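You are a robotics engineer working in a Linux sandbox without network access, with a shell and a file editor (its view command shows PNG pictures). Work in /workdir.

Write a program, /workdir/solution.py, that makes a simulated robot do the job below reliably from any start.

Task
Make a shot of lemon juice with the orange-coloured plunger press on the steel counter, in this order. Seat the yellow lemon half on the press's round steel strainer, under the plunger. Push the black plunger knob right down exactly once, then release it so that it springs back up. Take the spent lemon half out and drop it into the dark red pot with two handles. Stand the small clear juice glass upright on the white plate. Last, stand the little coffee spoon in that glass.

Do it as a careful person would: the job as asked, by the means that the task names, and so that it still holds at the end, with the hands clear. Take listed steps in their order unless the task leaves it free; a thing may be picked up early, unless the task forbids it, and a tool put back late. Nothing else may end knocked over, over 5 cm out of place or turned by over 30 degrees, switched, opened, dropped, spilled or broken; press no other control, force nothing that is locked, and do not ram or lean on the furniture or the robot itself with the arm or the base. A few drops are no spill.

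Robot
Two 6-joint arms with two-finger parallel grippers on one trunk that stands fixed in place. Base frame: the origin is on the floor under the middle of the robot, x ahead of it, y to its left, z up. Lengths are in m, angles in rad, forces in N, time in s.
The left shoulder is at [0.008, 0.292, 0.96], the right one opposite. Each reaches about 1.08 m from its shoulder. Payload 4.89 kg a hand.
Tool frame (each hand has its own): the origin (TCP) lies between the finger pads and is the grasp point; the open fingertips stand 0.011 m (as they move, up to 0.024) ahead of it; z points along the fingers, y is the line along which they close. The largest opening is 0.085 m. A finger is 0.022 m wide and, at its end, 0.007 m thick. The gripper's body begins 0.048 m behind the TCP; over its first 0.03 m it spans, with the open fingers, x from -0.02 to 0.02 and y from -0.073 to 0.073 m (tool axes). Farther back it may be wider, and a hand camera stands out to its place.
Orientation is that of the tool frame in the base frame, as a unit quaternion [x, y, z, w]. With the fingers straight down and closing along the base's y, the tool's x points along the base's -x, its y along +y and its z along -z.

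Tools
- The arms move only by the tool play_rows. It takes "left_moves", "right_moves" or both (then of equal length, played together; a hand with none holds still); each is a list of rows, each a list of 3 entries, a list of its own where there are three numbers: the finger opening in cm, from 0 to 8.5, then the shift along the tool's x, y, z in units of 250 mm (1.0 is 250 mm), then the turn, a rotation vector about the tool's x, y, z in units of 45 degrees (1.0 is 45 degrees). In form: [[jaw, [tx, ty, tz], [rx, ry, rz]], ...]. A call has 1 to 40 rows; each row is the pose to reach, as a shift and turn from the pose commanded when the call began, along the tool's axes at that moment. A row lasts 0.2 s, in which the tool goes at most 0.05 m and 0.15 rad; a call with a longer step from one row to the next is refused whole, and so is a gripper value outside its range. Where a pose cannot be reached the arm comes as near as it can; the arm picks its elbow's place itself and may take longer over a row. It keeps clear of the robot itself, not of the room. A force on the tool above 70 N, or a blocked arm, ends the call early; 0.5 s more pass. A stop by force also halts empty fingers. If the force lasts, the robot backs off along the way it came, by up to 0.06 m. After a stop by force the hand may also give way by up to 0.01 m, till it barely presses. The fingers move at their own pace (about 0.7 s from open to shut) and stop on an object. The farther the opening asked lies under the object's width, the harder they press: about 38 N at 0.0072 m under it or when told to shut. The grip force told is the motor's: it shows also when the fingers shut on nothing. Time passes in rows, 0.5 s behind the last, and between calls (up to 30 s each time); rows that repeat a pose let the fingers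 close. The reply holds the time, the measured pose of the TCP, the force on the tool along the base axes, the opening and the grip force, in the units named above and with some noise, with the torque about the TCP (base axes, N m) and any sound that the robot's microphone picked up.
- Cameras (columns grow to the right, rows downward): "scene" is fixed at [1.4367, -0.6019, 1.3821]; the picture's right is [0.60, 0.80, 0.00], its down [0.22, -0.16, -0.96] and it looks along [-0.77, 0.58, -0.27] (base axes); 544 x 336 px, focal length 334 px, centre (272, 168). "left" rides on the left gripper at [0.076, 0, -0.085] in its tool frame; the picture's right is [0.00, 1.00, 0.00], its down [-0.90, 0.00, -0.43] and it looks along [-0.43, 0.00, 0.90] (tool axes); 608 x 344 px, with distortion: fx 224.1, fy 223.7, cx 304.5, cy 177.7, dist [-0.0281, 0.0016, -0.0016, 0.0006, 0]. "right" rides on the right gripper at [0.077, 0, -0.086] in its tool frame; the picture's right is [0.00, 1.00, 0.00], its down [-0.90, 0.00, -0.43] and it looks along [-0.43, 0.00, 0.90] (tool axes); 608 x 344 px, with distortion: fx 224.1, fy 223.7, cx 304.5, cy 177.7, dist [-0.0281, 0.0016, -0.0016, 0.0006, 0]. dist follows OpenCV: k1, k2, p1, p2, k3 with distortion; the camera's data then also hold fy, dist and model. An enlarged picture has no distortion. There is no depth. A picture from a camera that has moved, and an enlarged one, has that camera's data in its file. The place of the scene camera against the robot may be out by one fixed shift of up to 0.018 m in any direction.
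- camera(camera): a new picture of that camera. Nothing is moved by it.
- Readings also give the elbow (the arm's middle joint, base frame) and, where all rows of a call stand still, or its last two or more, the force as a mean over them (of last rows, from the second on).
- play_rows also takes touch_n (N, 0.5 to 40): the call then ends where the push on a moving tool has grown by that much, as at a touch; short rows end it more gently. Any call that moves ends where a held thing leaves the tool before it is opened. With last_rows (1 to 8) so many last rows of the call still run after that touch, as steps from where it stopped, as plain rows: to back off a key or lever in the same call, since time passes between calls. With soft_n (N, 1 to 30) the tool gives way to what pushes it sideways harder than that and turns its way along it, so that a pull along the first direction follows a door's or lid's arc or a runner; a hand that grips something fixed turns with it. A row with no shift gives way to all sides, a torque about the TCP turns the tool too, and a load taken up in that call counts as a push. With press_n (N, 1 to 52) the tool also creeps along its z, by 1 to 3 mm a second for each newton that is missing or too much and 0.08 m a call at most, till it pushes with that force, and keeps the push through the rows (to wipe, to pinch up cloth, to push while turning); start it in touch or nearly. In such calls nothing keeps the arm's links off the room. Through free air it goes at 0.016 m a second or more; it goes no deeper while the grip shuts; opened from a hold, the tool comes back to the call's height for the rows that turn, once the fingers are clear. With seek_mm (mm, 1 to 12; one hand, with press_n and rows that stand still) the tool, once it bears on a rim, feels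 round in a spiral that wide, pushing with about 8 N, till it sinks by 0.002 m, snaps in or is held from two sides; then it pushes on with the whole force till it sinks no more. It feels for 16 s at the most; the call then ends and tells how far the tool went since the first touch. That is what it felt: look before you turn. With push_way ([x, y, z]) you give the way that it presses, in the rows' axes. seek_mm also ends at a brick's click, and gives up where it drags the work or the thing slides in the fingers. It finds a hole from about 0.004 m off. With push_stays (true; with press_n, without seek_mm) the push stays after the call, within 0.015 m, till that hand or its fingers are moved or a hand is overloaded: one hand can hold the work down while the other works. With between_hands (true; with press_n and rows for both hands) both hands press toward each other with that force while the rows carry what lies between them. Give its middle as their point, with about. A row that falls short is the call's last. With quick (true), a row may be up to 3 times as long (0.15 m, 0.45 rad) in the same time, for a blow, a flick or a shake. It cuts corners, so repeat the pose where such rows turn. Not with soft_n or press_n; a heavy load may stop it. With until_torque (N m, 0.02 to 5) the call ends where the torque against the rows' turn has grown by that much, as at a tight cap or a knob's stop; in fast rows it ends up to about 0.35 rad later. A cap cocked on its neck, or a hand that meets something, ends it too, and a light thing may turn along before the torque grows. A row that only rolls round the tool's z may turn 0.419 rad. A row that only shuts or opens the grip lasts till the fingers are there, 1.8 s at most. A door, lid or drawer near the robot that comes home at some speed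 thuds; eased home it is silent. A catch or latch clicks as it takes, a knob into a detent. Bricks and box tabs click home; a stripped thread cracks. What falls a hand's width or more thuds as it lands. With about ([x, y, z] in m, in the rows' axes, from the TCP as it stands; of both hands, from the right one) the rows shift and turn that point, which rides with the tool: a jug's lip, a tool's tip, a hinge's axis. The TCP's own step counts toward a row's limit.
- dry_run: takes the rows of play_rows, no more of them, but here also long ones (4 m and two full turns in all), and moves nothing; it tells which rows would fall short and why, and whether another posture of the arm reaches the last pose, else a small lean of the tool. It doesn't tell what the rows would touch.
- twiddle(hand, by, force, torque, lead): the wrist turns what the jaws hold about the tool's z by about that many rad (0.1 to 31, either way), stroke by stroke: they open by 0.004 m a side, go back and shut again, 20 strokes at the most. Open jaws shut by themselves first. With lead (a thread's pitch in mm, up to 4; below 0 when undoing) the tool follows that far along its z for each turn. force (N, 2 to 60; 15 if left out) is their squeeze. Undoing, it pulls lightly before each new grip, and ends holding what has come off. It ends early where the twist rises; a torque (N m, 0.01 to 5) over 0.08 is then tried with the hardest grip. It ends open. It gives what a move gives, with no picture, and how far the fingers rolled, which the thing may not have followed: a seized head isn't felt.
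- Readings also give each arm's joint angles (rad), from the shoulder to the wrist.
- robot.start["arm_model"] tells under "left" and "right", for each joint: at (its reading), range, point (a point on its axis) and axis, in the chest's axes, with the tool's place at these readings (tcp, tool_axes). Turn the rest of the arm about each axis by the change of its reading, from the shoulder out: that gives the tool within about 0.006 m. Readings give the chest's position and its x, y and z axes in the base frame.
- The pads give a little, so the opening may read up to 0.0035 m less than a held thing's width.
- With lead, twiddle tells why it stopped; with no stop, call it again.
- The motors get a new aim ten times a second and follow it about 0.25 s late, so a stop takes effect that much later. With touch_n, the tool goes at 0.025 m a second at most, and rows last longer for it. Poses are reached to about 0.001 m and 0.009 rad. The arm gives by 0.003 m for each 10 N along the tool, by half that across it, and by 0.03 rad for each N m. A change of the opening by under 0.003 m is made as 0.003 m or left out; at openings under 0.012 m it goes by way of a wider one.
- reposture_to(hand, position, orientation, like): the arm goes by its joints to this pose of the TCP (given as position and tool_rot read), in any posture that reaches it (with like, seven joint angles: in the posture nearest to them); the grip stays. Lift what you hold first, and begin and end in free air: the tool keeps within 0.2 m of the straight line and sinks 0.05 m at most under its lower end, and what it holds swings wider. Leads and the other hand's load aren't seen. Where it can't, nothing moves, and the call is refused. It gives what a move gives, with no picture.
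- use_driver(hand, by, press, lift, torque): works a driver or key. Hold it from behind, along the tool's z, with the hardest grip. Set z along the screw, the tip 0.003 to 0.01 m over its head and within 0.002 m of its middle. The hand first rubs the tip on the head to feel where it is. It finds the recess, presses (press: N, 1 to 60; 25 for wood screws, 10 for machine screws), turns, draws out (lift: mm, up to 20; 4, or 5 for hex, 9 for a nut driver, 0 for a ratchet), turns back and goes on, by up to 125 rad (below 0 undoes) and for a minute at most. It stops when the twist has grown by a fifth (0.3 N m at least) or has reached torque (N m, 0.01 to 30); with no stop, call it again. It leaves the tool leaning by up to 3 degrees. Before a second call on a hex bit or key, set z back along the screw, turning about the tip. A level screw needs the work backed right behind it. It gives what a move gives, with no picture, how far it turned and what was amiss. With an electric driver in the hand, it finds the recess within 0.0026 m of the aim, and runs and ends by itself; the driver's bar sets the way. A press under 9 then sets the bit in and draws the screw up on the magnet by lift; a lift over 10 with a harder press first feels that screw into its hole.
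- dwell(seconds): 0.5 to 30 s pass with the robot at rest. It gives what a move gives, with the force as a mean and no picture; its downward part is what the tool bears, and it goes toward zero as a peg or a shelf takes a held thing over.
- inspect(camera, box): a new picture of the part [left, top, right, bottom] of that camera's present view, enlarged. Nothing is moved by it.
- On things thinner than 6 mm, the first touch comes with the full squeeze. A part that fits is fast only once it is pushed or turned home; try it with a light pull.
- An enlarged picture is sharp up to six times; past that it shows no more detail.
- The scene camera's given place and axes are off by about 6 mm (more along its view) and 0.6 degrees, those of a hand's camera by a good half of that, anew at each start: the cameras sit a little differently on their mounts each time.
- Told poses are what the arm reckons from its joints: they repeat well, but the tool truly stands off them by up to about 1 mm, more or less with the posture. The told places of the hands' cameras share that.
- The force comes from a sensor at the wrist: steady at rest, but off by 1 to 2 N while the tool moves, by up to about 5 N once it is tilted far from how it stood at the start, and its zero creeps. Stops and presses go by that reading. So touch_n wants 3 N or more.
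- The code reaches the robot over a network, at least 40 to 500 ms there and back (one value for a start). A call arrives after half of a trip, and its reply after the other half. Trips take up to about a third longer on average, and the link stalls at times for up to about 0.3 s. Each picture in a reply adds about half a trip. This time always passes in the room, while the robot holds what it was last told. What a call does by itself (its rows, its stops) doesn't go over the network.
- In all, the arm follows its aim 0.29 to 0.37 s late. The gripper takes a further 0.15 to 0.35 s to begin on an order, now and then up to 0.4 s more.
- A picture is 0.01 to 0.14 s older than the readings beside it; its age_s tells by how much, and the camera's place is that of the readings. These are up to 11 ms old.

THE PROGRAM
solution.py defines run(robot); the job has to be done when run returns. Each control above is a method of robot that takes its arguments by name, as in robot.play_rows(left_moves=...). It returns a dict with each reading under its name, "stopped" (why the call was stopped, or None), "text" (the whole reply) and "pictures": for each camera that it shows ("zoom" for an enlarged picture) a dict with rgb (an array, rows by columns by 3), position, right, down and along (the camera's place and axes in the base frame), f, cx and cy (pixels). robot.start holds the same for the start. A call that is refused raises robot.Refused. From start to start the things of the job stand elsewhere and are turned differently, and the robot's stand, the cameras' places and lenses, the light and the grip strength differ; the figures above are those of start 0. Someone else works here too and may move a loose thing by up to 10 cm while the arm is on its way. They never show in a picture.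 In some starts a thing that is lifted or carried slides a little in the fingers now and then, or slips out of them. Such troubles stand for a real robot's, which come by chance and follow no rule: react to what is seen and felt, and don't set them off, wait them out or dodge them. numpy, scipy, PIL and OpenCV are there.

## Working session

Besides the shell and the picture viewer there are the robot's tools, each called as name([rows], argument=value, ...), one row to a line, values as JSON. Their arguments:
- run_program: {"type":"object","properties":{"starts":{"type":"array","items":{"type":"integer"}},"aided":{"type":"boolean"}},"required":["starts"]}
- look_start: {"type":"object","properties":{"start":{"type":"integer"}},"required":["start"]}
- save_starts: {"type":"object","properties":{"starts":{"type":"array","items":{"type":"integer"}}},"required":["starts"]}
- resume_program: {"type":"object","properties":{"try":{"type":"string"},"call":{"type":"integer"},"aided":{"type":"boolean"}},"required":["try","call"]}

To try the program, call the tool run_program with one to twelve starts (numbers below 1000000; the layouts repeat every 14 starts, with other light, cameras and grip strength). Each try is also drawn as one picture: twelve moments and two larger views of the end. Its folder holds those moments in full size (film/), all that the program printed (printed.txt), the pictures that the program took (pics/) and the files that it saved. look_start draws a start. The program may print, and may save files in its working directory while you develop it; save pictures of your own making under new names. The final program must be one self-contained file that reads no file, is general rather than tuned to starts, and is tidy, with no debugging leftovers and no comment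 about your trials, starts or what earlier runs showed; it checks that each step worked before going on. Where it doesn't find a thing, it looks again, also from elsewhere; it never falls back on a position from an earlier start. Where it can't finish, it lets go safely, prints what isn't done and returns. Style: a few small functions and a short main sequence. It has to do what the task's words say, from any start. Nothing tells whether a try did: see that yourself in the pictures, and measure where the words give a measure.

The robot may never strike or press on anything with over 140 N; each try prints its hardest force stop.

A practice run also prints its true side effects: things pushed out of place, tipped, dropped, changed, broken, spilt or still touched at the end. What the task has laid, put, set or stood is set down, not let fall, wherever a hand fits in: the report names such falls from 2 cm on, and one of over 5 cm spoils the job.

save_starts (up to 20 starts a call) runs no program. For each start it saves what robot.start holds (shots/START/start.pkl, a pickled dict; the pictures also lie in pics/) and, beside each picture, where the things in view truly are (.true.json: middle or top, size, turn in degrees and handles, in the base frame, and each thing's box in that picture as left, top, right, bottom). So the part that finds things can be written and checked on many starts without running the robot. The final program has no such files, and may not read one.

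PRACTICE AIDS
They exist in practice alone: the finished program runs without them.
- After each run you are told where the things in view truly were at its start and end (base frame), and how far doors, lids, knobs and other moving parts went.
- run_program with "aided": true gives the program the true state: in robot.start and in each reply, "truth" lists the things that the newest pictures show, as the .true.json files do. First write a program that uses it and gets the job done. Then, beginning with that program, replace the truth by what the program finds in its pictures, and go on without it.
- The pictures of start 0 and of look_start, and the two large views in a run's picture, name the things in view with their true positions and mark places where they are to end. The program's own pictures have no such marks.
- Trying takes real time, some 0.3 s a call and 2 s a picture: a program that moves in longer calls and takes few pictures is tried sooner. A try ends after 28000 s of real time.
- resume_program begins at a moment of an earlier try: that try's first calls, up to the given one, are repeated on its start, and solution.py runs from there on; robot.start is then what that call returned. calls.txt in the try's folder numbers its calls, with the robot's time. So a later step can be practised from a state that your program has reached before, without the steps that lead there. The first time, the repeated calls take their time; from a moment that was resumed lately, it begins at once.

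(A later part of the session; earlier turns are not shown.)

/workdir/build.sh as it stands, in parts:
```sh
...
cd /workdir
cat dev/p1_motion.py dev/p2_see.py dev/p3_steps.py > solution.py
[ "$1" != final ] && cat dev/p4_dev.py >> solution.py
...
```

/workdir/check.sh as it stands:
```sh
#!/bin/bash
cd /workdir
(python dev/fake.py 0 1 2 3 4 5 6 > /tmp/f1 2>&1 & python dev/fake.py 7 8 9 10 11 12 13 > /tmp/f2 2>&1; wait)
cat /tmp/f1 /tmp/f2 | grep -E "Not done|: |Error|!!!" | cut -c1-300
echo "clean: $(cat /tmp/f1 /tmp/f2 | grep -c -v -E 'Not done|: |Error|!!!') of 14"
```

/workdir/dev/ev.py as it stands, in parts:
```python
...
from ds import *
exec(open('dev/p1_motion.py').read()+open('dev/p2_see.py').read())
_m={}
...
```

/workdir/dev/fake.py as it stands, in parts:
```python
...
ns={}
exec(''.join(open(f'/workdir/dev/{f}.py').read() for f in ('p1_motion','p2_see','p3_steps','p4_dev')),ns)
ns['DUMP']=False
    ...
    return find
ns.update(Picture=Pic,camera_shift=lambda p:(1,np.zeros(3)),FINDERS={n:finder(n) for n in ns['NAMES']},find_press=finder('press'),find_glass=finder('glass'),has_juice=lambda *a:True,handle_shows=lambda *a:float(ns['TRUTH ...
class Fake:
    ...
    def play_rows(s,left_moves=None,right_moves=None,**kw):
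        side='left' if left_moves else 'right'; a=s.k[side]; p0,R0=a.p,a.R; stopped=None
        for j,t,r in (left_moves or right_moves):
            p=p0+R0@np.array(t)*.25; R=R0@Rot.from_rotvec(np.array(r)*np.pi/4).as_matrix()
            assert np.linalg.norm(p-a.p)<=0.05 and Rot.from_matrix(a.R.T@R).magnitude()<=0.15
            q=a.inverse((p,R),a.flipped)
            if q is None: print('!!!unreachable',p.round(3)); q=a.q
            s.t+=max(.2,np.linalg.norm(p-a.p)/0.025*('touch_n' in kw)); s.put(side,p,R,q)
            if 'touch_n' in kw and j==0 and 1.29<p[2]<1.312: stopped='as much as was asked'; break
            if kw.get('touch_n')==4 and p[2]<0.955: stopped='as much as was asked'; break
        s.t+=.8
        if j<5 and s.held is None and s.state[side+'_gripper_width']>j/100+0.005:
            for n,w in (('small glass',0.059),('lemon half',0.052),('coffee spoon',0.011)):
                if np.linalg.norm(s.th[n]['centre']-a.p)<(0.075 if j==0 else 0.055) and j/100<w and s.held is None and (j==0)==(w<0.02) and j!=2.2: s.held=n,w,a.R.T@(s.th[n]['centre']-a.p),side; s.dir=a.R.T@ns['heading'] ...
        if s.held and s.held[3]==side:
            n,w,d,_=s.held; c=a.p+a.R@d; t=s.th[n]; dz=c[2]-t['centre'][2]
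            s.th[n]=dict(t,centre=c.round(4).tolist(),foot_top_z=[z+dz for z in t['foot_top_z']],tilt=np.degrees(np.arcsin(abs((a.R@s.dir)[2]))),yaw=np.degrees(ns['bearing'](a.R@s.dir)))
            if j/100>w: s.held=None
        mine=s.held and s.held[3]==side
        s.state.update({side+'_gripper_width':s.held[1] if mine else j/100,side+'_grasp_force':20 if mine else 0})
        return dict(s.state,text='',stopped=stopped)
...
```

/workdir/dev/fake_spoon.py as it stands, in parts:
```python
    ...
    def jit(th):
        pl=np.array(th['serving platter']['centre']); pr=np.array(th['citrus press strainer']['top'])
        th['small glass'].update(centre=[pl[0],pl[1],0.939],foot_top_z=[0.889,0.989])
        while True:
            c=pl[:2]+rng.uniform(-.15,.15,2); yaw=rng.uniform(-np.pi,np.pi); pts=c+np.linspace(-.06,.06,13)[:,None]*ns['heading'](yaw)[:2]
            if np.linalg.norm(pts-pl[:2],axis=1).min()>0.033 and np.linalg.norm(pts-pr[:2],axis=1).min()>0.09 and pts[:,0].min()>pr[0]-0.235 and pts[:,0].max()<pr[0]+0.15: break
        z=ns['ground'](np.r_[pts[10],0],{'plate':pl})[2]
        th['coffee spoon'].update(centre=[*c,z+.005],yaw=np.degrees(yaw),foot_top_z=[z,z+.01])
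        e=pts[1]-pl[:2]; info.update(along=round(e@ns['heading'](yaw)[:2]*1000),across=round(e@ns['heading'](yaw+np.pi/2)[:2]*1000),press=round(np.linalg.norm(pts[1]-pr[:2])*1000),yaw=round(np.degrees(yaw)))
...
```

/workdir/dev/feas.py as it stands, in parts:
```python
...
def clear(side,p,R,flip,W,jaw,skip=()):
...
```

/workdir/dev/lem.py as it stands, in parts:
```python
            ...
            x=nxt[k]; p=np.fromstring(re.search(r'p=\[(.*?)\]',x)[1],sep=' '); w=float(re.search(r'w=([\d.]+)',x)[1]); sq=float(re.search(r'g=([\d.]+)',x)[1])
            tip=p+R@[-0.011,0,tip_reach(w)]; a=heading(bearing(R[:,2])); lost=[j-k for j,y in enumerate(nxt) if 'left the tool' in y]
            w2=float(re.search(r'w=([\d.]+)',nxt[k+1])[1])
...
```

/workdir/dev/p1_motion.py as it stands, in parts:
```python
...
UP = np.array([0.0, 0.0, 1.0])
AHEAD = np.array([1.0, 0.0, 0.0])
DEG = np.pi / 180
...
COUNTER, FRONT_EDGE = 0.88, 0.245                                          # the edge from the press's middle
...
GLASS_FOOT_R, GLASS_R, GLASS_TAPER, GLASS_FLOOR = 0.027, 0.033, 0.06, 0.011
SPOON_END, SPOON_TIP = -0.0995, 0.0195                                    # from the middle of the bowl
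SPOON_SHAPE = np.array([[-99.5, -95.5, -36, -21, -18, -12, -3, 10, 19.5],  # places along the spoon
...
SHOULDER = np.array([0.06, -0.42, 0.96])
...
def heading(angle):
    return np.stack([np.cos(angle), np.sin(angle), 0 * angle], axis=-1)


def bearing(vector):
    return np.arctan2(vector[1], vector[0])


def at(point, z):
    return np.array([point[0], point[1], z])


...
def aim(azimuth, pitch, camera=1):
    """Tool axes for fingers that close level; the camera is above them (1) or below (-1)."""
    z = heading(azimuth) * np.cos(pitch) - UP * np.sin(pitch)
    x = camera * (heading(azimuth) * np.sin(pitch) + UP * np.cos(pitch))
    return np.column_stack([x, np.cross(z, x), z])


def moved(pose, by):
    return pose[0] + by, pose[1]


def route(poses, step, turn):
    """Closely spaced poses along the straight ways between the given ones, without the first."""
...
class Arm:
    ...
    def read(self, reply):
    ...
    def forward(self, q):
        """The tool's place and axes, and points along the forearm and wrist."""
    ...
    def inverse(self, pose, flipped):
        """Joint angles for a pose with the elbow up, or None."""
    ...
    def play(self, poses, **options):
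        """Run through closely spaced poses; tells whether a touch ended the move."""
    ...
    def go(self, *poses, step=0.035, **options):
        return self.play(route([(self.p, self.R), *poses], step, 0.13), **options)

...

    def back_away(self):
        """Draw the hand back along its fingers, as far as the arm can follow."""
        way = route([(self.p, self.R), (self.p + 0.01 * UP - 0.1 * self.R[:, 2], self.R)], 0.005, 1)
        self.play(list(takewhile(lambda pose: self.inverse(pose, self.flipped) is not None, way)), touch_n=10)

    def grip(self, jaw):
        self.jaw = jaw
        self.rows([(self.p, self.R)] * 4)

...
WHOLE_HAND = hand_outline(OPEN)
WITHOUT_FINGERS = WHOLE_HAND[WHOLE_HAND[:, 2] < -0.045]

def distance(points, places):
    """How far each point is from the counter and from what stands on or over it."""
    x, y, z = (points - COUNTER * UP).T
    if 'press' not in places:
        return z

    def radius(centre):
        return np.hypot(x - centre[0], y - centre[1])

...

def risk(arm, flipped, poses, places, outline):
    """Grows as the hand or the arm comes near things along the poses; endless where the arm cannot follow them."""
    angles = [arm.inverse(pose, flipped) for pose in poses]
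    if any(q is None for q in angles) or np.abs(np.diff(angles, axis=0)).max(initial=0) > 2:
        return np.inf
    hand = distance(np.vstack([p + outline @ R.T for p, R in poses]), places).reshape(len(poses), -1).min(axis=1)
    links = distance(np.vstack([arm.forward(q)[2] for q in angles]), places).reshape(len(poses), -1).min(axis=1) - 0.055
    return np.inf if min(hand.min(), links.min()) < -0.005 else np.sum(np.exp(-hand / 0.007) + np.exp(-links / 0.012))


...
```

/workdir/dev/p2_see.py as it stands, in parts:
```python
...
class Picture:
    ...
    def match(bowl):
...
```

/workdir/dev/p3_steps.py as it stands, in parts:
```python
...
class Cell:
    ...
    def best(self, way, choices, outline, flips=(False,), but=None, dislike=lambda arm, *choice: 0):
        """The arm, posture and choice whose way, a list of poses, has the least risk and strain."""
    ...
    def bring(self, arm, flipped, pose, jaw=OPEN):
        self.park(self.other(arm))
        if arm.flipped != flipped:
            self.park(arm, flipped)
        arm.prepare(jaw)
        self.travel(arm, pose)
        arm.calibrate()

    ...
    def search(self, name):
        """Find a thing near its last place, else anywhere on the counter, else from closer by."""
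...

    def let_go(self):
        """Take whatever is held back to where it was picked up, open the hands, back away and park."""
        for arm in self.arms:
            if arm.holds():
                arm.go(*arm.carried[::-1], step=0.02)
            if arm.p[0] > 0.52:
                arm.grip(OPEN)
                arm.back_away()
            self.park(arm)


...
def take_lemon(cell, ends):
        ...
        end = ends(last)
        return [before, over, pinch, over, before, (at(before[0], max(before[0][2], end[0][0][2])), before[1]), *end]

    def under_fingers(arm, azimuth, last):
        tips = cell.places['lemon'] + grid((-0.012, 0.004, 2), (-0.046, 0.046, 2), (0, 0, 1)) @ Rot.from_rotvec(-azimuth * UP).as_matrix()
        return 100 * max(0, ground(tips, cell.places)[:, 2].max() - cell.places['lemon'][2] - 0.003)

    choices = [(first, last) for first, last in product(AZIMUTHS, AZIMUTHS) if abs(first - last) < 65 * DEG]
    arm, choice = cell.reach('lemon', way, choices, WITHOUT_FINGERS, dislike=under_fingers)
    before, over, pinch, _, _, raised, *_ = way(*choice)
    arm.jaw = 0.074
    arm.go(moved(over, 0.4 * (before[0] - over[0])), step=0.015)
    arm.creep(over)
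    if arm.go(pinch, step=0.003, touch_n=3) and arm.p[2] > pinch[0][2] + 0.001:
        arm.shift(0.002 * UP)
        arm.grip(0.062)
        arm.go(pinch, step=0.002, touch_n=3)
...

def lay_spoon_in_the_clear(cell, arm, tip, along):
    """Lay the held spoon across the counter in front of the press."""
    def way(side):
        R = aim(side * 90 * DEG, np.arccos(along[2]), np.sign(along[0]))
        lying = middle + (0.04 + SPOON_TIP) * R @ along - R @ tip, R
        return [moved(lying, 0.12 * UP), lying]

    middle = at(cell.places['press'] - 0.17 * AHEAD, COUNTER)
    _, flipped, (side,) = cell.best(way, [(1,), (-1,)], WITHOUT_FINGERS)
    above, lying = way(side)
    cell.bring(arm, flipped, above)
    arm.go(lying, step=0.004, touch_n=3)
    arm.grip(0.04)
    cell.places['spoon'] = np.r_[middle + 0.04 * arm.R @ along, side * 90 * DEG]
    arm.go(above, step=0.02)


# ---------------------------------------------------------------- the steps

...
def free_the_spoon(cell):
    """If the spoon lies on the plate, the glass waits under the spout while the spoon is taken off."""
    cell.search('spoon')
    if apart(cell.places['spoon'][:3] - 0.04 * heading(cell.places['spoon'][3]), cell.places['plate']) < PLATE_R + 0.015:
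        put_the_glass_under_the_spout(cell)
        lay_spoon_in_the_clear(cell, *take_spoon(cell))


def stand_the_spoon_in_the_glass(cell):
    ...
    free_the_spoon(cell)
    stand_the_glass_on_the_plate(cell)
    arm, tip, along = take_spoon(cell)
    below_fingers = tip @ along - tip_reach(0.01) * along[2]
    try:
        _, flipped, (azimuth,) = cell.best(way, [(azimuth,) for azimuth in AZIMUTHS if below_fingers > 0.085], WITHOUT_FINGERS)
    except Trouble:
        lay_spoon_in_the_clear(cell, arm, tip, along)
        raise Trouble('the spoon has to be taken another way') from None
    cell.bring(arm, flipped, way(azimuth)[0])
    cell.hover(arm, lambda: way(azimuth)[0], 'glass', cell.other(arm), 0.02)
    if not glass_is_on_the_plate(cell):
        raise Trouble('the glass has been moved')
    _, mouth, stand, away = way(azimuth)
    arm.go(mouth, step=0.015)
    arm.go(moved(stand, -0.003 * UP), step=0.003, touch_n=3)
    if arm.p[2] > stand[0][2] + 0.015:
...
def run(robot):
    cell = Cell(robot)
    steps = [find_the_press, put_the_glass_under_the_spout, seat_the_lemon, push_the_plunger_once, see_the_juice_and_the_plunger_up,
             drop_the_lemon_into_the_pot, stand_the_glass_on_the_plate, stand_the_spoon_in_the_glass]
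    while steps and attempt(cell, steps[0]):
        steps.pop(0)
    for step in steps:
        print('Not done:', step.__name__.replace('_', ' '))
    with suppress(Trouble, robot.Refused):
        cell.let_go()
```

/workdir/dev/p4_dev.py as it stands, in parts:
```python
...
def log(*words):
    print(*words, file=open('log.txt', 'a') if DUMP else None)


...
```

View /workdir/runs/037_start100/film.png

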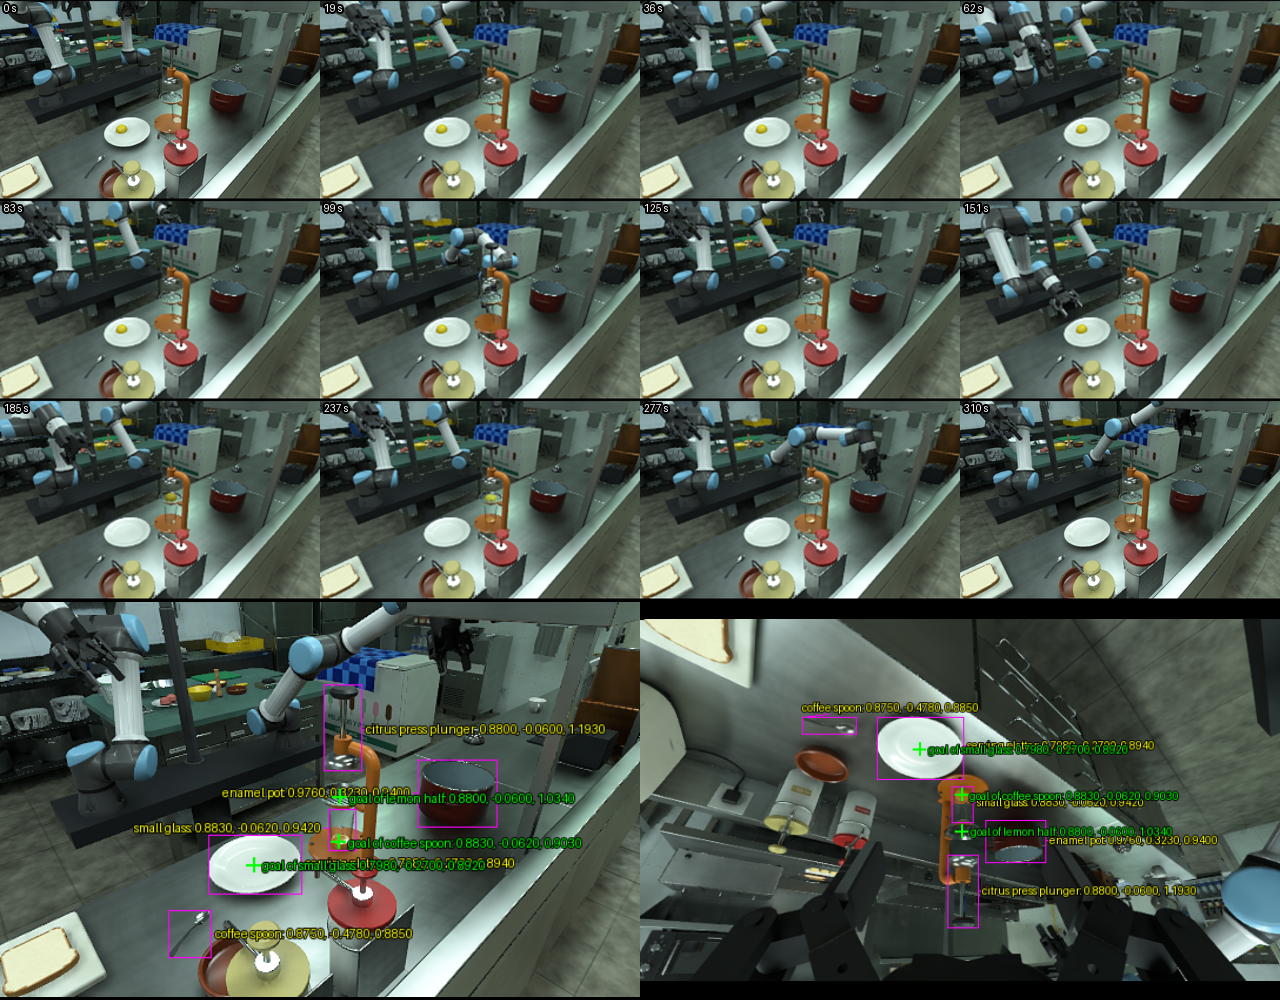

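```bash
cd /workdir && cat > dev/fake_slip.py <<'E'
"""Things leave the fingers at a random row: does the recovery find its way?"""
import sys; sys.path.insert(0,'/workdir/dev')
from fake import *
rng=np.random.default_rng(int(sys.argv[1])); N=int(sys.argv[2]); bad=0
class Slip(Fake):
    def play_rows(s,left_moves=None,right_moves=None,**kw):
        side='left' if left_moves else 'right'; moves=left_moves or right_moves; a=s.k[side]
        if s.held and s.held[0]==s.what and s.held[3]==side and (s.what!='lemon half' or s.cell.pushed==s.spent) and s.left>0:
            s.left-=len(moves)
            if s.left<=0:
                Fake.play_rows(s,**{side+'_moves':moves[:max(1,len(moves)+s.left)]})
                if s.held:
                    t=s.th[s.what]; c=np.array(t['centre']); P=s.cell.places
                    z=ns['GRATE'] if ns['apart'](c,P['press'])<.05 else ns['ground'](c,P)[2]
                    for n,r in (('pot',.1),('glass',.0)):
                        d=ns['apart'](c,P[n])
                        if r-.03<d<r+.03: c[:2]=P[n][:2]+(c-P[n])[:2]/d*(r-.04 if d<r else r+.05)
                    s.th[s.what]=dict(t,centre=[c[0],c[1],z+.01],foot_top_z=[z,z+.02],tilt=0); s.held=None; s.where=a.p.round(2),c.round(2)[:2]
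                    s.state.update({side+'_gripper_width':0,side+'_grasp_force':0})
                    return dict(s.state,text='',stopped='left the tool')
                return dict(s.state,text='',stopped=None)
        return Fake.play_rows(s,left_moves,right_moves,**kw)
    def put(s,side,p,R,q):
        Fake.put(s,side,p,R,q)
        if s.where and s.cell.escaping:
            s.low=min(s.low,ns['distance'](s.k[side].forward(q)[2],s.cell.places).min()-.055,ns['distance'](p+ns['WITHOUT_FINGERS']@R.T,s.cell.places).min())
Cell=ns['Cell']; init,let_go=Cell.__init__,Cell.let_go
def init2(c,r): init(c,r); r.cell=c; c.escaping=False
def let_go2(c):
    c.escaping=True
    try: let_go(c)
    finally: c.escaping=False
Cell.__init__,Cell.let_go=init2,let_go2
for k in range(N):
    i=int(rng.integers(14)); f=Slip(i); f.what,f.spent,top=[('lemon half',False,60),('lemon half',True,55),('lemon half',True,55),('coffee spoon',True,55)][k%4]
    f.left=int(rng.integers(3,top)); f.where=None; f.low=1; ns['TRUTH'].clear(); buf=io.StringIO()
    with contextlib.redirect_stdout(buf): ns['run'](f)
    L=[l for l in buf.getvalue().split('\n') if (': ' in l or '!!!' in l) and not l.startswith(('  t=','PIC'))]
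    failed=any('Not done' in l for l in L); bad+=failed
    if failed or len(L)>1 or f.low<0.004: print(i,f.what[:6],f.spent,f.where,'gap %.3f'%f.low,'FAILED' if failed else '',[l.split(': ')[-1][:28] for l in L[1:4]],flush=True)
print('failed',bad,'of',N)
E
(timeout 560 python dev/fake_slip.py 1 60 > /tmp/s1 2>&1 & timeout 560 python dev/fake_slip.py 2 60 > /tmp/s2 2>&1; wait); cat /tmp/s1 /tmp/s2 | sed 's/array//g' | cut -c1-200
```

```text
failed 0 of 60
8 coffee True (([ 0.91, -0.17,  1.07]), ([ 0.91, -0.19])) gap 0.056 FAILED ['there is no clear way to rea', 'there is no clear way to rea', 'there is no clear way to rea']
failed 1 of 60
```

```bash
cd /workdir && python - <<'E'
p='dev/fake_slip.py'; s=open(p).read()
s=s.replace("    f.left=int(rng.integers(3,top));","    if len(sys.argv)>3: i=int(sys.argv[3]); f=Slip(i); f.what,f.spent='lemon half',True\n    f.left=int(rng.integers(3,top)) if len(sys.argv)<4 else 20+4*k;")
open(p,'w').write(s)
E
(timeout 560 python dev/fake_slip.py 1 12 2 > /tmp/s1 2>&1 & timeout 560 python dev/fake_slip.py 2 12 13 > /tmp/s2 2>&1; wait); cat /tmp/s1 /tmp/s2 | sed 's/array//g' | cut -c1-200
```

```text
2 lemon  True (([0.98, 0.3 , 1.07]), ([0.98, 0.3 ])) gap -0.013  []
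2 lemon  True (([1.  , 0.32, 1.06]), ([1.  , 0.32])) gap -0.037 FAILED ['the way is not clear', 'the way is not clear', 'the way is not clear']
2 lemon  True (([1.  , 0.32, 1.04]), ([1.  , 0.32])) gap -0.031  ['the way is not clear']
failed 1 of 12
failed 0 of 12
```

```bash
cd /workdir && python - <<'E'
p='dev/p1_motion.py'; s=open(p).read()
a=s.index('    def back_away(self):'); b=s.index('    def grip(self, jaw):')
s=s[:a]+s[b:]
s=s.replace('''def risk(arm, flipped, poses, places, outline):
    """Grows as the hand or the arm comes near things along the poses; endless where the arm cannot follow them."""''','''def risk(arm, flipped, poses, places, outline, overlap=0.005):
    """Grows as the hand or the arm comes near things along the poses; endless where it runs into them or cannot follow."""''')
s=s.replace("min(hand.min(), links.min()) < -0.005 else","min(hand.min(), links.min()) < -overlap else")
open(p,'w').write(s)
p='dev/p3_steps.py'; s=open(p).read()
s=s.replace('''    def let_go(self):''','''    def back_away(self, arm):
        """Draw the hand back along its fingers or toward the shoulder, whichever keeps it clearer, as far as the arm can follow."""
        def way(direction):
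            poses = route([(arm.p, arm.R), (arm.p + 0.1 * direction, arm.R)], 0.005, 1)
            return list(takewhile(lambda pose: arm.inverse(pose, arm.flipped) is not None, poses))

        inward = heading(bearing(SHOULDER * arm.mirror - arm.p))
        ways = [way(direction) for direction in (0.1 * UP - arm.R[:, 2], 0.1 * UP + inward, 0.7 * (UP + inward))]
        arm.play(min(filter(None, ways), default=[], key=lambda way: risk(
            arm, arm.flipped, way, self.places, WHOLE_HAND, np.inf) / len(way) ** 2), touch_n=10)

    def let_go(self):''')
s=s.replace("arm.back_away()","self.back_away(arm)")
open(p,'w').write(s)
E
(timeout 560 python dev/fake_slip.py 1 12 2 > /tmp/s1 2>&1 ; timeout 400 python dev/fake_slip.py 3 50 >> /tmp/s1 2>&1 ) & timeout 560 python dev/fake_slip.py 4 66 > /tmp/s2 2>&1; wait; cat /tmp/s1 /tmp/s2 | sed 's/array//g' | cut -c1-200
```

```text
failed 0 of 12
8 coffee True (([ 0.87, -0.08,  1.13]), ([ 0.9 , -0.06])) gap 0.048 FAILED ['there is no clear way to rea', 'there is no clear way to rea', 'there is no clear way to rea']
failed 1 of 50
8 coffee True (([ 0.87, -0.08,  1.13]), ([ 0.9 , -0.06])) gap 0.048 FAILED ['there is no clear way to rea', 'there is no clear way to rea', 'there is no clear way to rea']
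failed 1 of 66
```

```bash
cd /workdir && python - <<'E'
import sys; sys.path.insert(0,'/workdir/dev')
from fake import *
g=ns; UP,DEG=g['UP'],g['DEG']
for i in (8,12,13,4,10):
    f=Fake(i); g['TRUTH'].clear(); g['TRUTH'].update(f.th); cell=g['Cell'](f); arm=cell.arms[0]
    P={n:g['true_place'](n) for n in ('press','plate','pot')}
    out=[]
    for dx in (0.17,0.2):
      for dy in (0,-0.04):
        for h in (0.06,0.12):
            n=0
            for side in (1,-1):
              for cam in (1,-1):
                R=g['aim'](side*90*DEG,90*DEG,cam); p=np.array([P['press'][0]-dx,P['press'][1]+dy-0.015*side,0.904])
                n+=g['risk'](arm,False,[(p+h*UP,R),(p,R)],P,g['WITHOUT_FINGERS'])<np.inf
            out.append((dx,dy,h,int(n)))
    print(i,out)
E
```

```text
8 [(0.17, 0, 0.06, 0), (0.17, 0, 0.12, 0), (0.17, -0.04, 0.06, 2), (0.17, -0.04, 0.12, 0), (0.2, 0, 0.06, 2), (0.2, 0, 0.12, 0), (0.2, -0.04, 0.06, 4), (0.2, -0.04, 0.12, 2)]
12 [(0.17, 0, 0.06, 4), (0.17, 0, 0.12, 2), (0.17, -0.04, 0.06, 4), (0.17, -0.04, 0.12, 4), (0.2, 0, 0.06, 4), (0.2, 0, 0.12, 4), (0.2, -0.04, 0.06, 4), (0.2, -0.04, 0.12, 4)]
13 [(0.17, 0, 0.06, 4), (0.17, 0, 0.12, 2), (0.17, -0.04, 0.06, 4), (0.17, -0.04, 0.12, 4), (0.2, 0, 0.06, 4), (0.2, 0, 0.12, 4), (0.2, -0.04, 0.06, 4), (0.2, -0.04, 0.12, 4)]
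4 [(0.17, 0, 0.06, 4), (0.17, 0, 0.12, 2), (0.17, -0.04, 0.06, 4), (0.17, -0.04, 0.12, 4), (0.2, 0, 0.06, 4), (0.2, 0, 0.12, 4), (0.2, -0.04, 0.06, 4), (0.2, -0.04, 0.12, 4)]
10 [(0.17, 0, 0.06, 4), (0.17, 0, 0.12, 4), (0.17, -0.04, 0.06, 4), (0.17, -0.04, 0.12, 4), (0.2, 0, 0.06, 4), (0.2, 0, 0.12, 4), (0.2, -0.04, 0.06, 4), (0.2, -0.04, 0.12, 4)]
```

```bash
cd /workdir && python - <<'E'
p='dev/p3_steps.py'; s=open(p).read()
a=s.index('def lay_spoon_in_the_clear'); b=s.index('# ---------------------------------------------------------------- the steps')
s=s[:a]+'''def lay_spoon_in_the_clear(cell, arm, tip, along):
    """Lay the held spoon across the counter in front of the press."""
    def way(side, before, height):
        R = aim(side * 90 * DEG, np.arccos(along[2]), np.sign(along[0]))
        lying = at(cell.places['press'] - before * AHEAD, COUNTER) + (SPOON_TIP - SPOON_MIDDLE) * R @ along - R @ tip, R
        return [moved(lying, height * UP), lying]

    choices = list(product((1, -1), (0.17, 0.2), (0.12, 0.06)))
    _, flipped, choice = cell.best(way, choices, WITHOUT_FINGERS, dislike=lambda arm, side, before, height: 30 * (before - height))
    above, lying = way(*choice)
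    cell.bring(arm, flipped, above)
    arm.go(lying, step=0.004, touch_n=3)
    arm.grip(0.04)
    cell.places['spoon'] = np.r_[at(arm.p + arm.R @ (tip - SPOON_TIP * along), COUNTER), bearing(arm.R @ along)]
    arm.go(above, step=0.02)


'''+s[b:]
s=s.replace("cell.places['spoon'][:3] - 0.04 * heading(cell.places['spoon'][3])","cell.places['spoon'][:3] + SPOON_MIDDLE * heading(cell.places['spoon'][3])")
open(p,'w').write(s)
p='dev/p1_motion.py'; s=open(p).read()
s=s.replace("SPOON_END, SPOON_TIP = -0.0995, 0.0195                                    # from","SPOON_END, SPOON_MIDDLE, SPOON_TIP = -0.0995, -0.04, 0.0195                # from")
open(p,'w').write(s)
E
(python dev/fake_spoon.py 1 40 > /tmp/s1 2>&1 & python dev/fake_spoon.py 2 40 > /tmp/s2 2>&1; wait); cat /tmp/s1 /tmp/s2 | sed 's/the spoon in the glass: //g; s/the spoon has to be taken another way/AGAIN/g; s/right/R/g; s/left/L/g; s/False//g; s/gaps//g' | grep -E "FAILED|failed|Error|!!!" | cut -c1-300; ./check.sh; for n in 102 103; do awk '/== stand_the_spoon/{f=1} f' runs/037_start$n/log.txt | grep -E "spoon|plan|touch_n': [3]|g=[1-9]|left the" | grep -v " l p=" | cut -c1-140 | head -12; done; grep -E "WRONG|MISSED" runs/037_start104/log.txt
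```

```text
5 {'along': 0, 'across': -35, 'press': 205, 'yaw': -132} FAILED ['R True [10 15 0]  0.016 0.086', 'R  [57 0 -4]  0.053 0.121', 'R  [57 10 7]  0.031 0.076', 'R True [10 15 0]  0.016 0.081', ' the glass is not in the fingers']
9 {'along': -39, 'across': 67, 'press': 277, 'yaw': -177} FAILED ['R True [20 15 0]  0.016 0.083', 'R  [57 0 -4]  0.025 0.044', 'R  [-57 10 7]  0.037 0.072', 'R True [20 15 0]  0.016 0.081', ' the glass is not in the fingers']
13 {'along': 18, 'across': 66, 'press': 256, 'yaw': 110} FAILED ['L True [-20 15 0]  0.016 0.086', 'R  [57 0 -4]  0.055 0.151', 'R  [57 10 7]  0.04 0.076', 'R True [20 15 0]  0.016 0.075', ' the glass is not in the fingers']
13 {'along': -87, 'across': -35, 'press': 292, 'yaw': 1} FAILED ['L True [-20 15 0]  0.016 0.086', 'R  [-57 0 0]  0.053 0.149', 'R  [-57 10 7]  0.041 0.077', 'R True [20 15 0]  0.016 0.075', ' the glass is not in the fingers']
failed 4 of 40
4 {'along': -19, 'across': -34, 'press': 253, 'yaw': 168} FAILED ['L True [-10 15 0]  0.016 0.086', 'R  [57 0 -4]  0.053 0.156', 'R  [57 10 7]  0.04 0.076', 'R True [ 30 15 -25]  0.016 0.077', ' the glass is not in the fingers']
9 {'along': -5, 'across': 73, 'press': 270, 'yaw': -144} FAILED ['R True [20 15 0]  0.016 0.083', 'R  [57 0 -4]  0.012 0.046', 'R  [-57 10 7]  0.039 0.072', 'R True [20 15 0]  0.016 0.081', ' the glass is not in the fingers']
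0 {'along': -18, 'across': 47, 'press': 270, 'yaw': -162} FAILED ['L True [-20 15 0]  0.016 0.086', 'R  [57 0 -4]  0.053 0.181', 'R  [57 10 7]  0.039 0.076', 'R True [10 15 0]  0.016 0.08', ' the glass is not in the fingers']
1 {'along': -7, 'across': -108, 'press': 262, 'yaw': 77} FAILED ['R True [20 15 0]  0.016 0.083', ' there is no clear way to reach it', ' there is no clear way to reach it', ' there is no clear way to reach it', ' there is no clear way to reach it']
9 {'along': -2, 'across': 44, 'press': 226, 'yaw': 141} FAILED ['R True [20 15 0]  0.016 0.083', 'R  [57 0 -4]  0.053 0.078', 'R  [57 10 7]  0.033 0.076', 'R True [20 15 0]  0.016 0.081', ' the glass is not in the fingers']
7 {'along': -49, 'across': 37, 'press': 177, 'yaw': -92} FAILED ['R True [10 15 0]  0.016 0.082', 'R  [57 0 -4]  0.053 0.091', 'R  [57 10 7]  0.04 0.076', 'R True [10 15 0]  0.016 0.079', ' the glass is not in the fingers']
failed 6 of 40
clean: 14 of 14
== stand_the_spoon_in_the_glass
PIC 65 spoon r rng=0.66 score=1.38 at=[ 0.811 -0.274  0.88   0.547] err=[1.3 1.3 0. ]  
PIC 66 spoon r rng=0.73 score=0.62 at=[ 0.736 -0.002  0.903  1.047] err=  
PIC 67 spoon l rng=0.66 score=0.61 at=[0.847 0.413 0.88  2.566] err=  
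PIC 68 spoon l rng=0.67 score=0.55 at=[0.86  0.422 0.88  0.162] err=  
plan right False [-57   0  -4] gaps 0.037 0.176
PIC 71 spoon r rng=0.25 score=1.49 at=[ 0.811 -0.274  0.88   0.553] err=[1.4 0.7 0. ]  
  t=382.5 r p=[ 0.7468 -0.3139  0.9025] err=[0.1 0.1 2.9] F=[-0.1 -0.3  0.4] w=0.0389 g=0.3 {'touch_n': 3} stopped in row 11 (right hand): t
  t=386.7 r p=[ 0.7466 -0.314   0.9041] err=[-0.1  0.   4.5] F=[ 0.2 -0.2  0.7] w=0.0167 g=0.6 {'touch_n': 3} stopped in row 4 (right hand):
  t=388.7 r p=[ 0.7466 -0.314   0.9041] err=[0. 0. 0.] F=[-0.1 -0.2 -0.1] w=0.0105 g=37.7   
  t=390.1 r p=[ 0.7369 -0.3156  0.9515] err=[ -9.8  -1.6 -92.1] F=[ 0.1 -0.4 -0.3] w=0.0 g=30.8  stopped in row 5 (right hand): the held thi
PIC 77 spoon r rng=0.65 score=1.56 at=[ 0.802 -0.276  0.88   0.576] err=[-2.3  0.2  0. ]  
== stand_the_spoon_in_the_glass
PIC 65 spoon r rng=0.53 score=1.10 at=[ 0.595 -0.507  0.88  -2.857] err=[0.2 4.9 0. ]  
PIC 66 spoon r rng=0.51 score=1.19 at=[ 0.596 -0.516  0.88  -2.77 ] err=[ 1.1 -3.5  0. ]  
PIC 67 spoon r rng=0.65 score=0.57 at=[ 0.691 -0.116  0.88  -1.681] err=  
PIC 68 spoon l rng=0.76 score=0.77 at=[0.931 0.236 0.88  1.309] err=  
plan right False [57  0 -4] gaps 0.069 0.195
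PIC 71 spoon r rng=0.17 score=1.43 at=[ 0.595 -0.513  0.88  -2.764] err=[-0.1 -0.8  0. ]  
  t=459.6 r p=[ 0.6648 -0.4844  0.9021] err=[-0.4  0.7  2.5] F=[ 0.4 -0.4  0.8] w=0.0388 g=0.1 {'touch_n': 3} stopped in row 11 (right hand)
  t=464.7 r p=[ 0.6651 -0.4844  0.9038] err=[-0.1  0.7  4.2] F=[0.3 0.  0.1] w=0.0168 g=0.0 {'touch_n': 3} stopped in row 3 (right hand): th
  t=467.2 r p=[ 0.665  -0.4843  0.9039] err=[-0.1  0.1  0.1] F=[-0.2 -0.1  0.3] w=0.0104 g=34.5   
  t=469.0 r p=[ 0.6502 -0.4836  0.955 ] err=[-15.    1.5 -88.6] F=[-0.2 -0.1 -0.1] w=0.0 g=28.2  stopped in row 5 (right hand): the held thi
PIC 77 spoon r rng=0.53 score=1.08 at=[ 0.599 -0.514  0.88  -2.682] err=[-1.3 -3.1  0. ]  
PIC 58 lemon l rng=0.59 score=0.00 at=[0.675 0.209 0.88 ] err= tilt 180 MISSED
```

```bash
cd /workdir && sed -i "s/        while True:\n//; s/^        pl=np.array(th\['serving platter'\]\['centre'\]);/        th['lemon half'].update(centre=[2,2,2]); pl=np.array(th['serving platter']['centre']);/" dev/fake_spoon.py && (python dev/fake_spoon.py 1 40 > /tmp/s1 2>&1 & python dev/fake_spoon.py 2 40 > /tmp/s2 2>&1; wait); cat /tmp/s1 /tmp/s2 | grep -E "FAILED|failed|Error|!!!" | cut -c1-150; python - <<'E'
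import glob,re,numpy as np
for f in sorted(glob.glob('runs/0[23]*/log.txt')):
    if not re.search(r'/0(2[0-5]|3[3-7])_',f): continue
    step='';t0=None;prev=0
    for l in open(f):
        if l.startswith('=='): step=l[3:-1]
        m=re.match(r'  t=(\S+) (\w) p=\[(.*?)\].* w=(\S+) g=(\S+)',l)
        if not m: continue
        t,p,w,g=float(m[1]),np.array(m[3].split(),float),float(m[4]),float(m[5])
        if 'left the tool' in l and t0: print(f[5:-8],step[:15],'dt %.1f'%(t-t0),'rise %.0f'%(1000*(p[2]-p0[2])),'far %.0f'%(1000*np.hypot(*(p-p0)[:2])),'w',w0,re.search(r'row \d+',l)[0])
        if g>8 and w>0.002 and (prev<8 or np.linalg.norm(p-p0)<0.002): t0,p0,w0=t,p,w
        prev=g*(w>0.002)
E
```

```text
failed 0 of 40
1 {'along': -7, 'across': -108, 'press': 262, 'yaw': 77} FAILED ['right True [20 15 0] gaps 0.016 0.083', ' the spoon in the glass: there is no clear 
failed 1 of 40
021_start28 seat_the_lemon dt 4.2 rise 86 far 41 w 0.0504 row 5
021_start36 drop_the_lemon_ dt 3.0 rise 16 far 83 w 0.0504 row 5
021_start36 stand_the_spoon dt 7.2 rise 184 far 101 w 0.0104 row 15
021_start37 drop_the_lemon_ dt 1.5 rise 15 far 4 w 0.048 row 3
021_start38 stand_the_spoon dt 3.8 rise 158 far 81 w 0.0106 row 13
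022_start41 drop_the_lemon_ dt 6.2 rise 8 far 287 w 0.0385 row 12
022_start44 drop_the_lemon_ dt 1.4 rise 14 far 4 w 0.0491 row 3
022_start44 drop_the_lemon_ dt 5.4 rise 14 far 156 w 0.0508 row 5
022_start45 drop_the_lemon_ dt 2.9 rise 16 far 79 w 0.0428 row 5
023_start63  dt 4.9 rise 103 far 189 w 0.0105 row 6
024_start52 seat_the_lemon dt 1.5 rise 26 far 1 w 0.0521 row 5
025_start68 drop_the_lemon_ dt 3.1 rise 16 far 9 w 0.0456 row 1
025_start68 stand_the_spoon dt 1.8 rise 49 far 22 w 0.0092 row 5
025_start69 stand_the_spoon dt 1.6 rise 34 far 15 w 0.0109 row 4
025_start71 stand_the_spoon dt 1.6 rise 58 far 25 w 0.0109 row 6
025_start74 stand_the_spoon dt 5.9 rise 148 far 114 w 0.0109 row 12
025_start76 drop_the_lemon_ dt 1.3 rise 11 far 3 w 0.0453 row 3
025_start76 drop_the_lemon_ dt 1.4 rise 11 far 3 w 0.0459 row 3
025_start76 drop_the_lemon_ dt 1.5 rise 11 far 3 w 0.0447 row 3
025_start76 drop_the_lemon_ dt 1.3 rise 16 far 3 w 0.0492 row 3
025_start76 drop_the_lemon_ dt 1.3 rise 10 far 2 w 0.0435 row 2
033_start74 stand_the_spoon dt 6.5 rise 126 far 103 w 0.0088 row 14
034_start74 stand_the_spoon dt 1.3 rise 43 far 9 w 0.0084 row 5
034_start74 stand_the_spoon dt 5.9 rise 146 far 100 w 0.0105 row 11
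035_start74 stand_the_spoon dt 1.7 rise 56 far 24 w 0.0105 row 6
035_start74 stand_the_spoon dt 1.6 rise 55 far 21 w 0.0101 row 6
035_start74 stand_the_spoon dt 5.6 rise 143 far 94 w 0.0105 row 9
036_start74  dt 15.7 rise 91 far 68 w 0.0109 row 9
037_start100 drop_the_lemon_ dt 7.6 rise 11 far 394 w 0.0485 row 15
037_start102 stand_the_spoon dt 1.4 rise 47 far 10 w 0.0105 row 5
037_start103 stand_the_spoon dt 1.8 rise 51 far 15 w 0.0104 row 5
037_start104 drop_the_lemon_ dt 6.4 rise 12 far 282 w 0.0503 row 9
037_start107 drop_the_lemon_ dt 1.3 rise 14 far 3 w 0.0483 row 3
```

```bash
cd /workdir && awk '/== drop/{f=1} /== stand_the_glass/{f=0} f' runs/037_start104/log.txt | grep -E "PIC|plan|left the" | cut -c1-140; cat dev/lem2.py | head -30; python dev/lem2.py runs/037*/log.txt 2>&1 | tail -30
```

```text
PIC 47 plate r rng=0.66 score=2.00 at=[ 0.836 -0.391  0.88 ] err=[-7.7 -2.7  0. ]  
PIC 48 pot l rng=0.74 score=2.49 at=[0.9   0.205 0.88 ] err=[ 6.2 -3.8  0. ]  
PIC 49 lemon r rng=0.71 score=1.80 at=[ 0.923 -0.122  1.034] err=[-10.2  -9.7   1. ]  
plan left False [-40 -20] gaps 0.011 0.045
PIC 50 fingers l trust=0.59 [ 0.8 -1.9  0.8]
PIC 51 lemon l rng=0.22 score=2.47 at=[ 0.936 -0.112  1.034] err=[2.6 0.5 1. ]  
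  t=292.5 l p=[0.904  0.1754 1.0681] err=[ -9.6 -30.4   1.1] F=[-0.8  1.   0.5] w=0.0196 g=0.1  stopped in row 9 (left hand): the held thing
PIC 52 plate r rng=0.66 score=2.00 at=[ 0.837 -0.391  0.88 ] err=[-7.1 -3.2  0. ]  
PIC 53 pot l rng=0.74 score=2.49 at=[0.901 0.207 0.88 ] err=[ 7.4 -1.8  0. ]  
PIC 54 lemon r rng=0.79 score=0.07 at=[ 0.926 -0.117  0.892] err= tilt 180 
PIC 55 lemon r rng=0.75 score=0.01 at=[ 0.805 -0.76   0.88 ] err= tilt 180 
PIC 56 lemon r rng=0.76 score=0.00 at=[ 0.935 -0.196  0.892] err= tilt 180 
PIC 57 lemon r rng=0.79 score=0.12 at=[ 0.926 -0.117  0.892] err= tilt 180 
PIC 58 lemon l rng=0.59 score=0.00 at=[0.675 0.209 0.88 ] err= tilt 180 MISSED
plan right False [20 57] gaps 0.107 0.268
PIC 59 fingers r trust=0.59 [ 2.  -1.1 -4.4]
PIC 60 lemon r rng=0.62 score=0.00 at=[ 1.099 -0.028  0.88 ] err= tilt 180 
plan right False [ 0 57] gaps 0.135 0.206
PIC 61 fingers r trust=0.59 [ 2.  -1.1 -4.4]
PIC 62 lemon r rng=0.54 score=0.11 at=[ 1.111 -0.165  0.88 ] err= tilt 180 
plan left False [-20  57] gaps 0.139 0.242
PIC 63 fingers l trust=0.59 [ 0.8 -1.9  0.8]
PIC 64 lemon l rng=0.39 score=2.01 at=[0.879 0.247 0.88 ] err=[6.9 1.6 3. ] tilt 180 
import sys,glob,re; sys.path.insert(0,'dev')
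from ev import *
def vec(k,x): return np.fromstring(re.search(k+r'=\[(.*?)\]',x)[1],sep=' ')
rows=[]
for log in sorted(glob.glob('runs/02[1245]_*/log.txt')+[f for a in sys.argv[1:] for f in glob.glob(a)]):
    L=open(log).read().split('\n'); step=None; low=None
    for i,l in enumerate(L):
        if l.startswith('=='): step=l[3:7]
        if step=='push' and l.startswith('  t=') and vec('F',l)[2]>40: low=(vec('p',l)[2],vec('F',l)[2])
        m=re.match(r'PIC (\d+) lemon (\w) rng=([\d.]+)',l)
        if m and float(m[3])<0.3 and step in('drop','seat'):
            nxt=[]
            for x in L[i+1:]:
                if not x.startswith('  t='): break
                nxt.append(x)
            g=[k for k,x in enumerate(nxt[:9]) if float(re.search(r'g=([-\d.]+)',x)[1])>8]
            if not g: continue
            d=load(log.replace('log.txt',f'{int(m[1]):03d}_lemon.pkl')); t=d['truth']['lemon half']; c=np.array(t['centre']); R=d['R']
            k=g[0]
            while k+1<len(nxt) and np.linalg.norm(vec('p',nxt[k+1])-vec('p',nxt[k]))<0.003: k+=1
            x=nxt[k]; p=vec('p',x); w=float(re.search(r'w=([\d.]+)',x)[1]); sq=float(re.search(r'g=([\d.]+)',x)[1])
            tip=p+R@[-0.011,0,tip_reach(w)]; lost=[j-k for j,y in enumerate(nxt) if 'left the tool' in y]
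            rows.append((step,t['foot_top_z'],round((tip[2]-(1.034 if step=='drop' else t['foot_top_z'][0]))*1000,1),round(w*1000,1),sq,'Fup %.1f'%(vec('F',x)[2]-vec('F',nxt[0])[2]),'rise %.1f'%(1000*(p[2]-vec('p',nxt[g[0]-1])[2])),'LOST%d'%lost[0] if lost else '',log[5:16].replace('_start','/'),low if step=='drop' else '',t.get('size')))
for r in sorted(rows,key=lambda r:(r[0],r[1][0],r[4])):
    if r[0]=='drop' or r[7] or '025' in r[8]: print(*r)
drop [1.033, 1.06] 1.7 45.5 32.6 Fup -0.3 rise -0.1  024/73 (np.float64(1.2336), np.float64(63.2)) [0.058, 0.058, 0.027]
drop [1.033, 1.06] 2.1 44.4 33.1 Fup 2.3 rise 0.8  021/28 (np.float64(1.2322), np.float64(62.3)) [0.058, 0.058, 0.027]
drop [1.033, 1.06] 1.1 46.8 34.8 Fup 0.4 rise -0.7  025/79 (np.float64(1.2324), np.float64(64.4)) [0.058, 0.058, 0.027]
drop [1.033, 1.06] 1.2 45.2 35.6 Fup -0.1 rise 0.0  021/35 (np.float64(1.2342), np.float64(62.6)) [0.058, 0.058, 0.027]
drop [1.033, 1.06] 0.8 43.6 36.7 Fup -0.2 rise -0.2  021/30 (np.float64(1.2336), np.float64(63.4)) [0.058, 0.058, 0.027]
drop [1.033, 1.06] 2.6 43.2 36.7 Fup 2.9 rise 1.4  022/49 (np.float64(1.2336), np.float64(65.1)) [0.058, 0.058, 0.027]
drop [1.033, 1.06] 1.3 44.6 37.2 Fup 1.1 rise 0.0  037/11 (np.float64(1.2338), np.float64(60.3)) [0.058, 0.058, 0.027]
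drop [1.033, 1.06] 1.4 46.7 37.4 Fup 0.8 rise -0.3  021/39 (np.float64(1.2374), np.float64(64.2)) [0.058, 0.058, 0.027]
drop [1.033, 1.06] 0.8 46.5 38.8 Fup -0.1 rise -0.1  025/74 (np.float64(1.2348), np.float64(63.3)) [0.058, 0.058, 0.027]
drop [1.033, 1.06] 1.7 46.0 39.7 Fup 0.1 rise 0.2  025/78 (np.float64(1.2348), np.float64(62.5)) [0.058, 0.058, 0.027]
drop [1.033, 1.06] 0.6 41.4 40.4 Fup 0.2 rise -0.4  022/42 (np.float64(1.2314), np.float64(63.6)) [0.058, 0.058, 0.027]
drop [1.033, 1.06] 4.5 38.5 40.7 Fup 6.6 rise 3.4 LOST3 022/41 (np.float64(1.2324), np.float64(64.0)) [0.058, 0.058, 0.027]
drop [1.033, 1.06] 3.2 38.4 42.4 Fup 3.5 rise 3.1  021/31 (np.float64(1.2316), np.float64(63.1)) [0.058, 0.058, 0.027]
drop [1.033, 1.06] 0.9 42.8 42.5 Fup 0.4 rise 0.0 LOST2 022/45 (np.float64(1.2328), np.float64(63.5)) [0.058, 0.058, 0.027]
drop [1.033, 1.06] 1.4 37.2 42.7 Fup -0.2 rise -0.1  022/45 (np.float64(1.2328), np.float64(63.5)) [0.058, 0.058, 0.027]
drop [1.034, 1.061] 1.4 48.8 25.6 Fup 0.3 rise -0.4  021/34 (np.float64(1.234), np.float64(62.2)) [0.058, 0.058, 0.027]
seat [0.889, 0.916] 1.0 52.4 17.3 Fup 0.3 rise 0.0  025/86  [0.058, 0.058, 0.027]
seat [0.889, 0.916] 0.1 51.6 17.7 Fup 0.4 rise 0.0  025/66  [0.058, 0.058, 0.027]
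seat [0.889, 0.916] 0.3 52.5 18.0 Fup 0.6 rise 0.0  025/69  [0.058, 0.058, 0.027]
seat [0.889, 0.916] 0.0 50.4 18.6 Fup -0.2 rise 0.0 LOST2 021/28  [0.058, 0.058, 0.027]
seat [0.889, 0.916] 0.4 52.1 19.5 Fup 0.3 rise -0.3 LOST1 024/52  [0.058, 0.058, 0.027]
seat [0.889, 0.916] 0.7 52.1 19.5 Fup 0.1 rise -0.1  025/71  [0.058, 0.058, 0.027]
seat [0.889, 0.916] 0.8 51.7 19.6 Fup 0.7 rise -0.2  025/70  [0.058, 0.058, 0.027]
seat [0.889, 0.916] 0.8 52.4 20.3 Fup 0.1 rise -0.2  025/67  [0.058, 0.058, 0.027]
seat [0.889, 0.916] 0.2 49.6 20.7 Fup 0.2 rise -0.4  025/79  [0.058, 0.058, 0.027]
seat [0.889, 0.916] 0.7 51.5 20.9 Fup -0.1 rise -0.2  025/75  [0.058, 0.058, 0.027]
seat [0.889, 0.916] -0.3 50.4 21.2 Fup 0.3 rise 0.0  025/74  [0.058, 0.058, 0.027]
seat [0.889, 0.916] 0.1 51.9 22.0 Fup 0.0 rise -0.2  025/68  [0.058, 0.058, 0.027]
seat [0.889, 0.916] -0.2 51.6 22.4 Fup 0.2 rise -0.3  025/76  [0.058, 0.058, 0.027]
seat [0.889, 0.916] 0.3 51.2 22.5 Fup 0.2 rise -1.0  025/78  [0.058, 0.058, 0.027]
```

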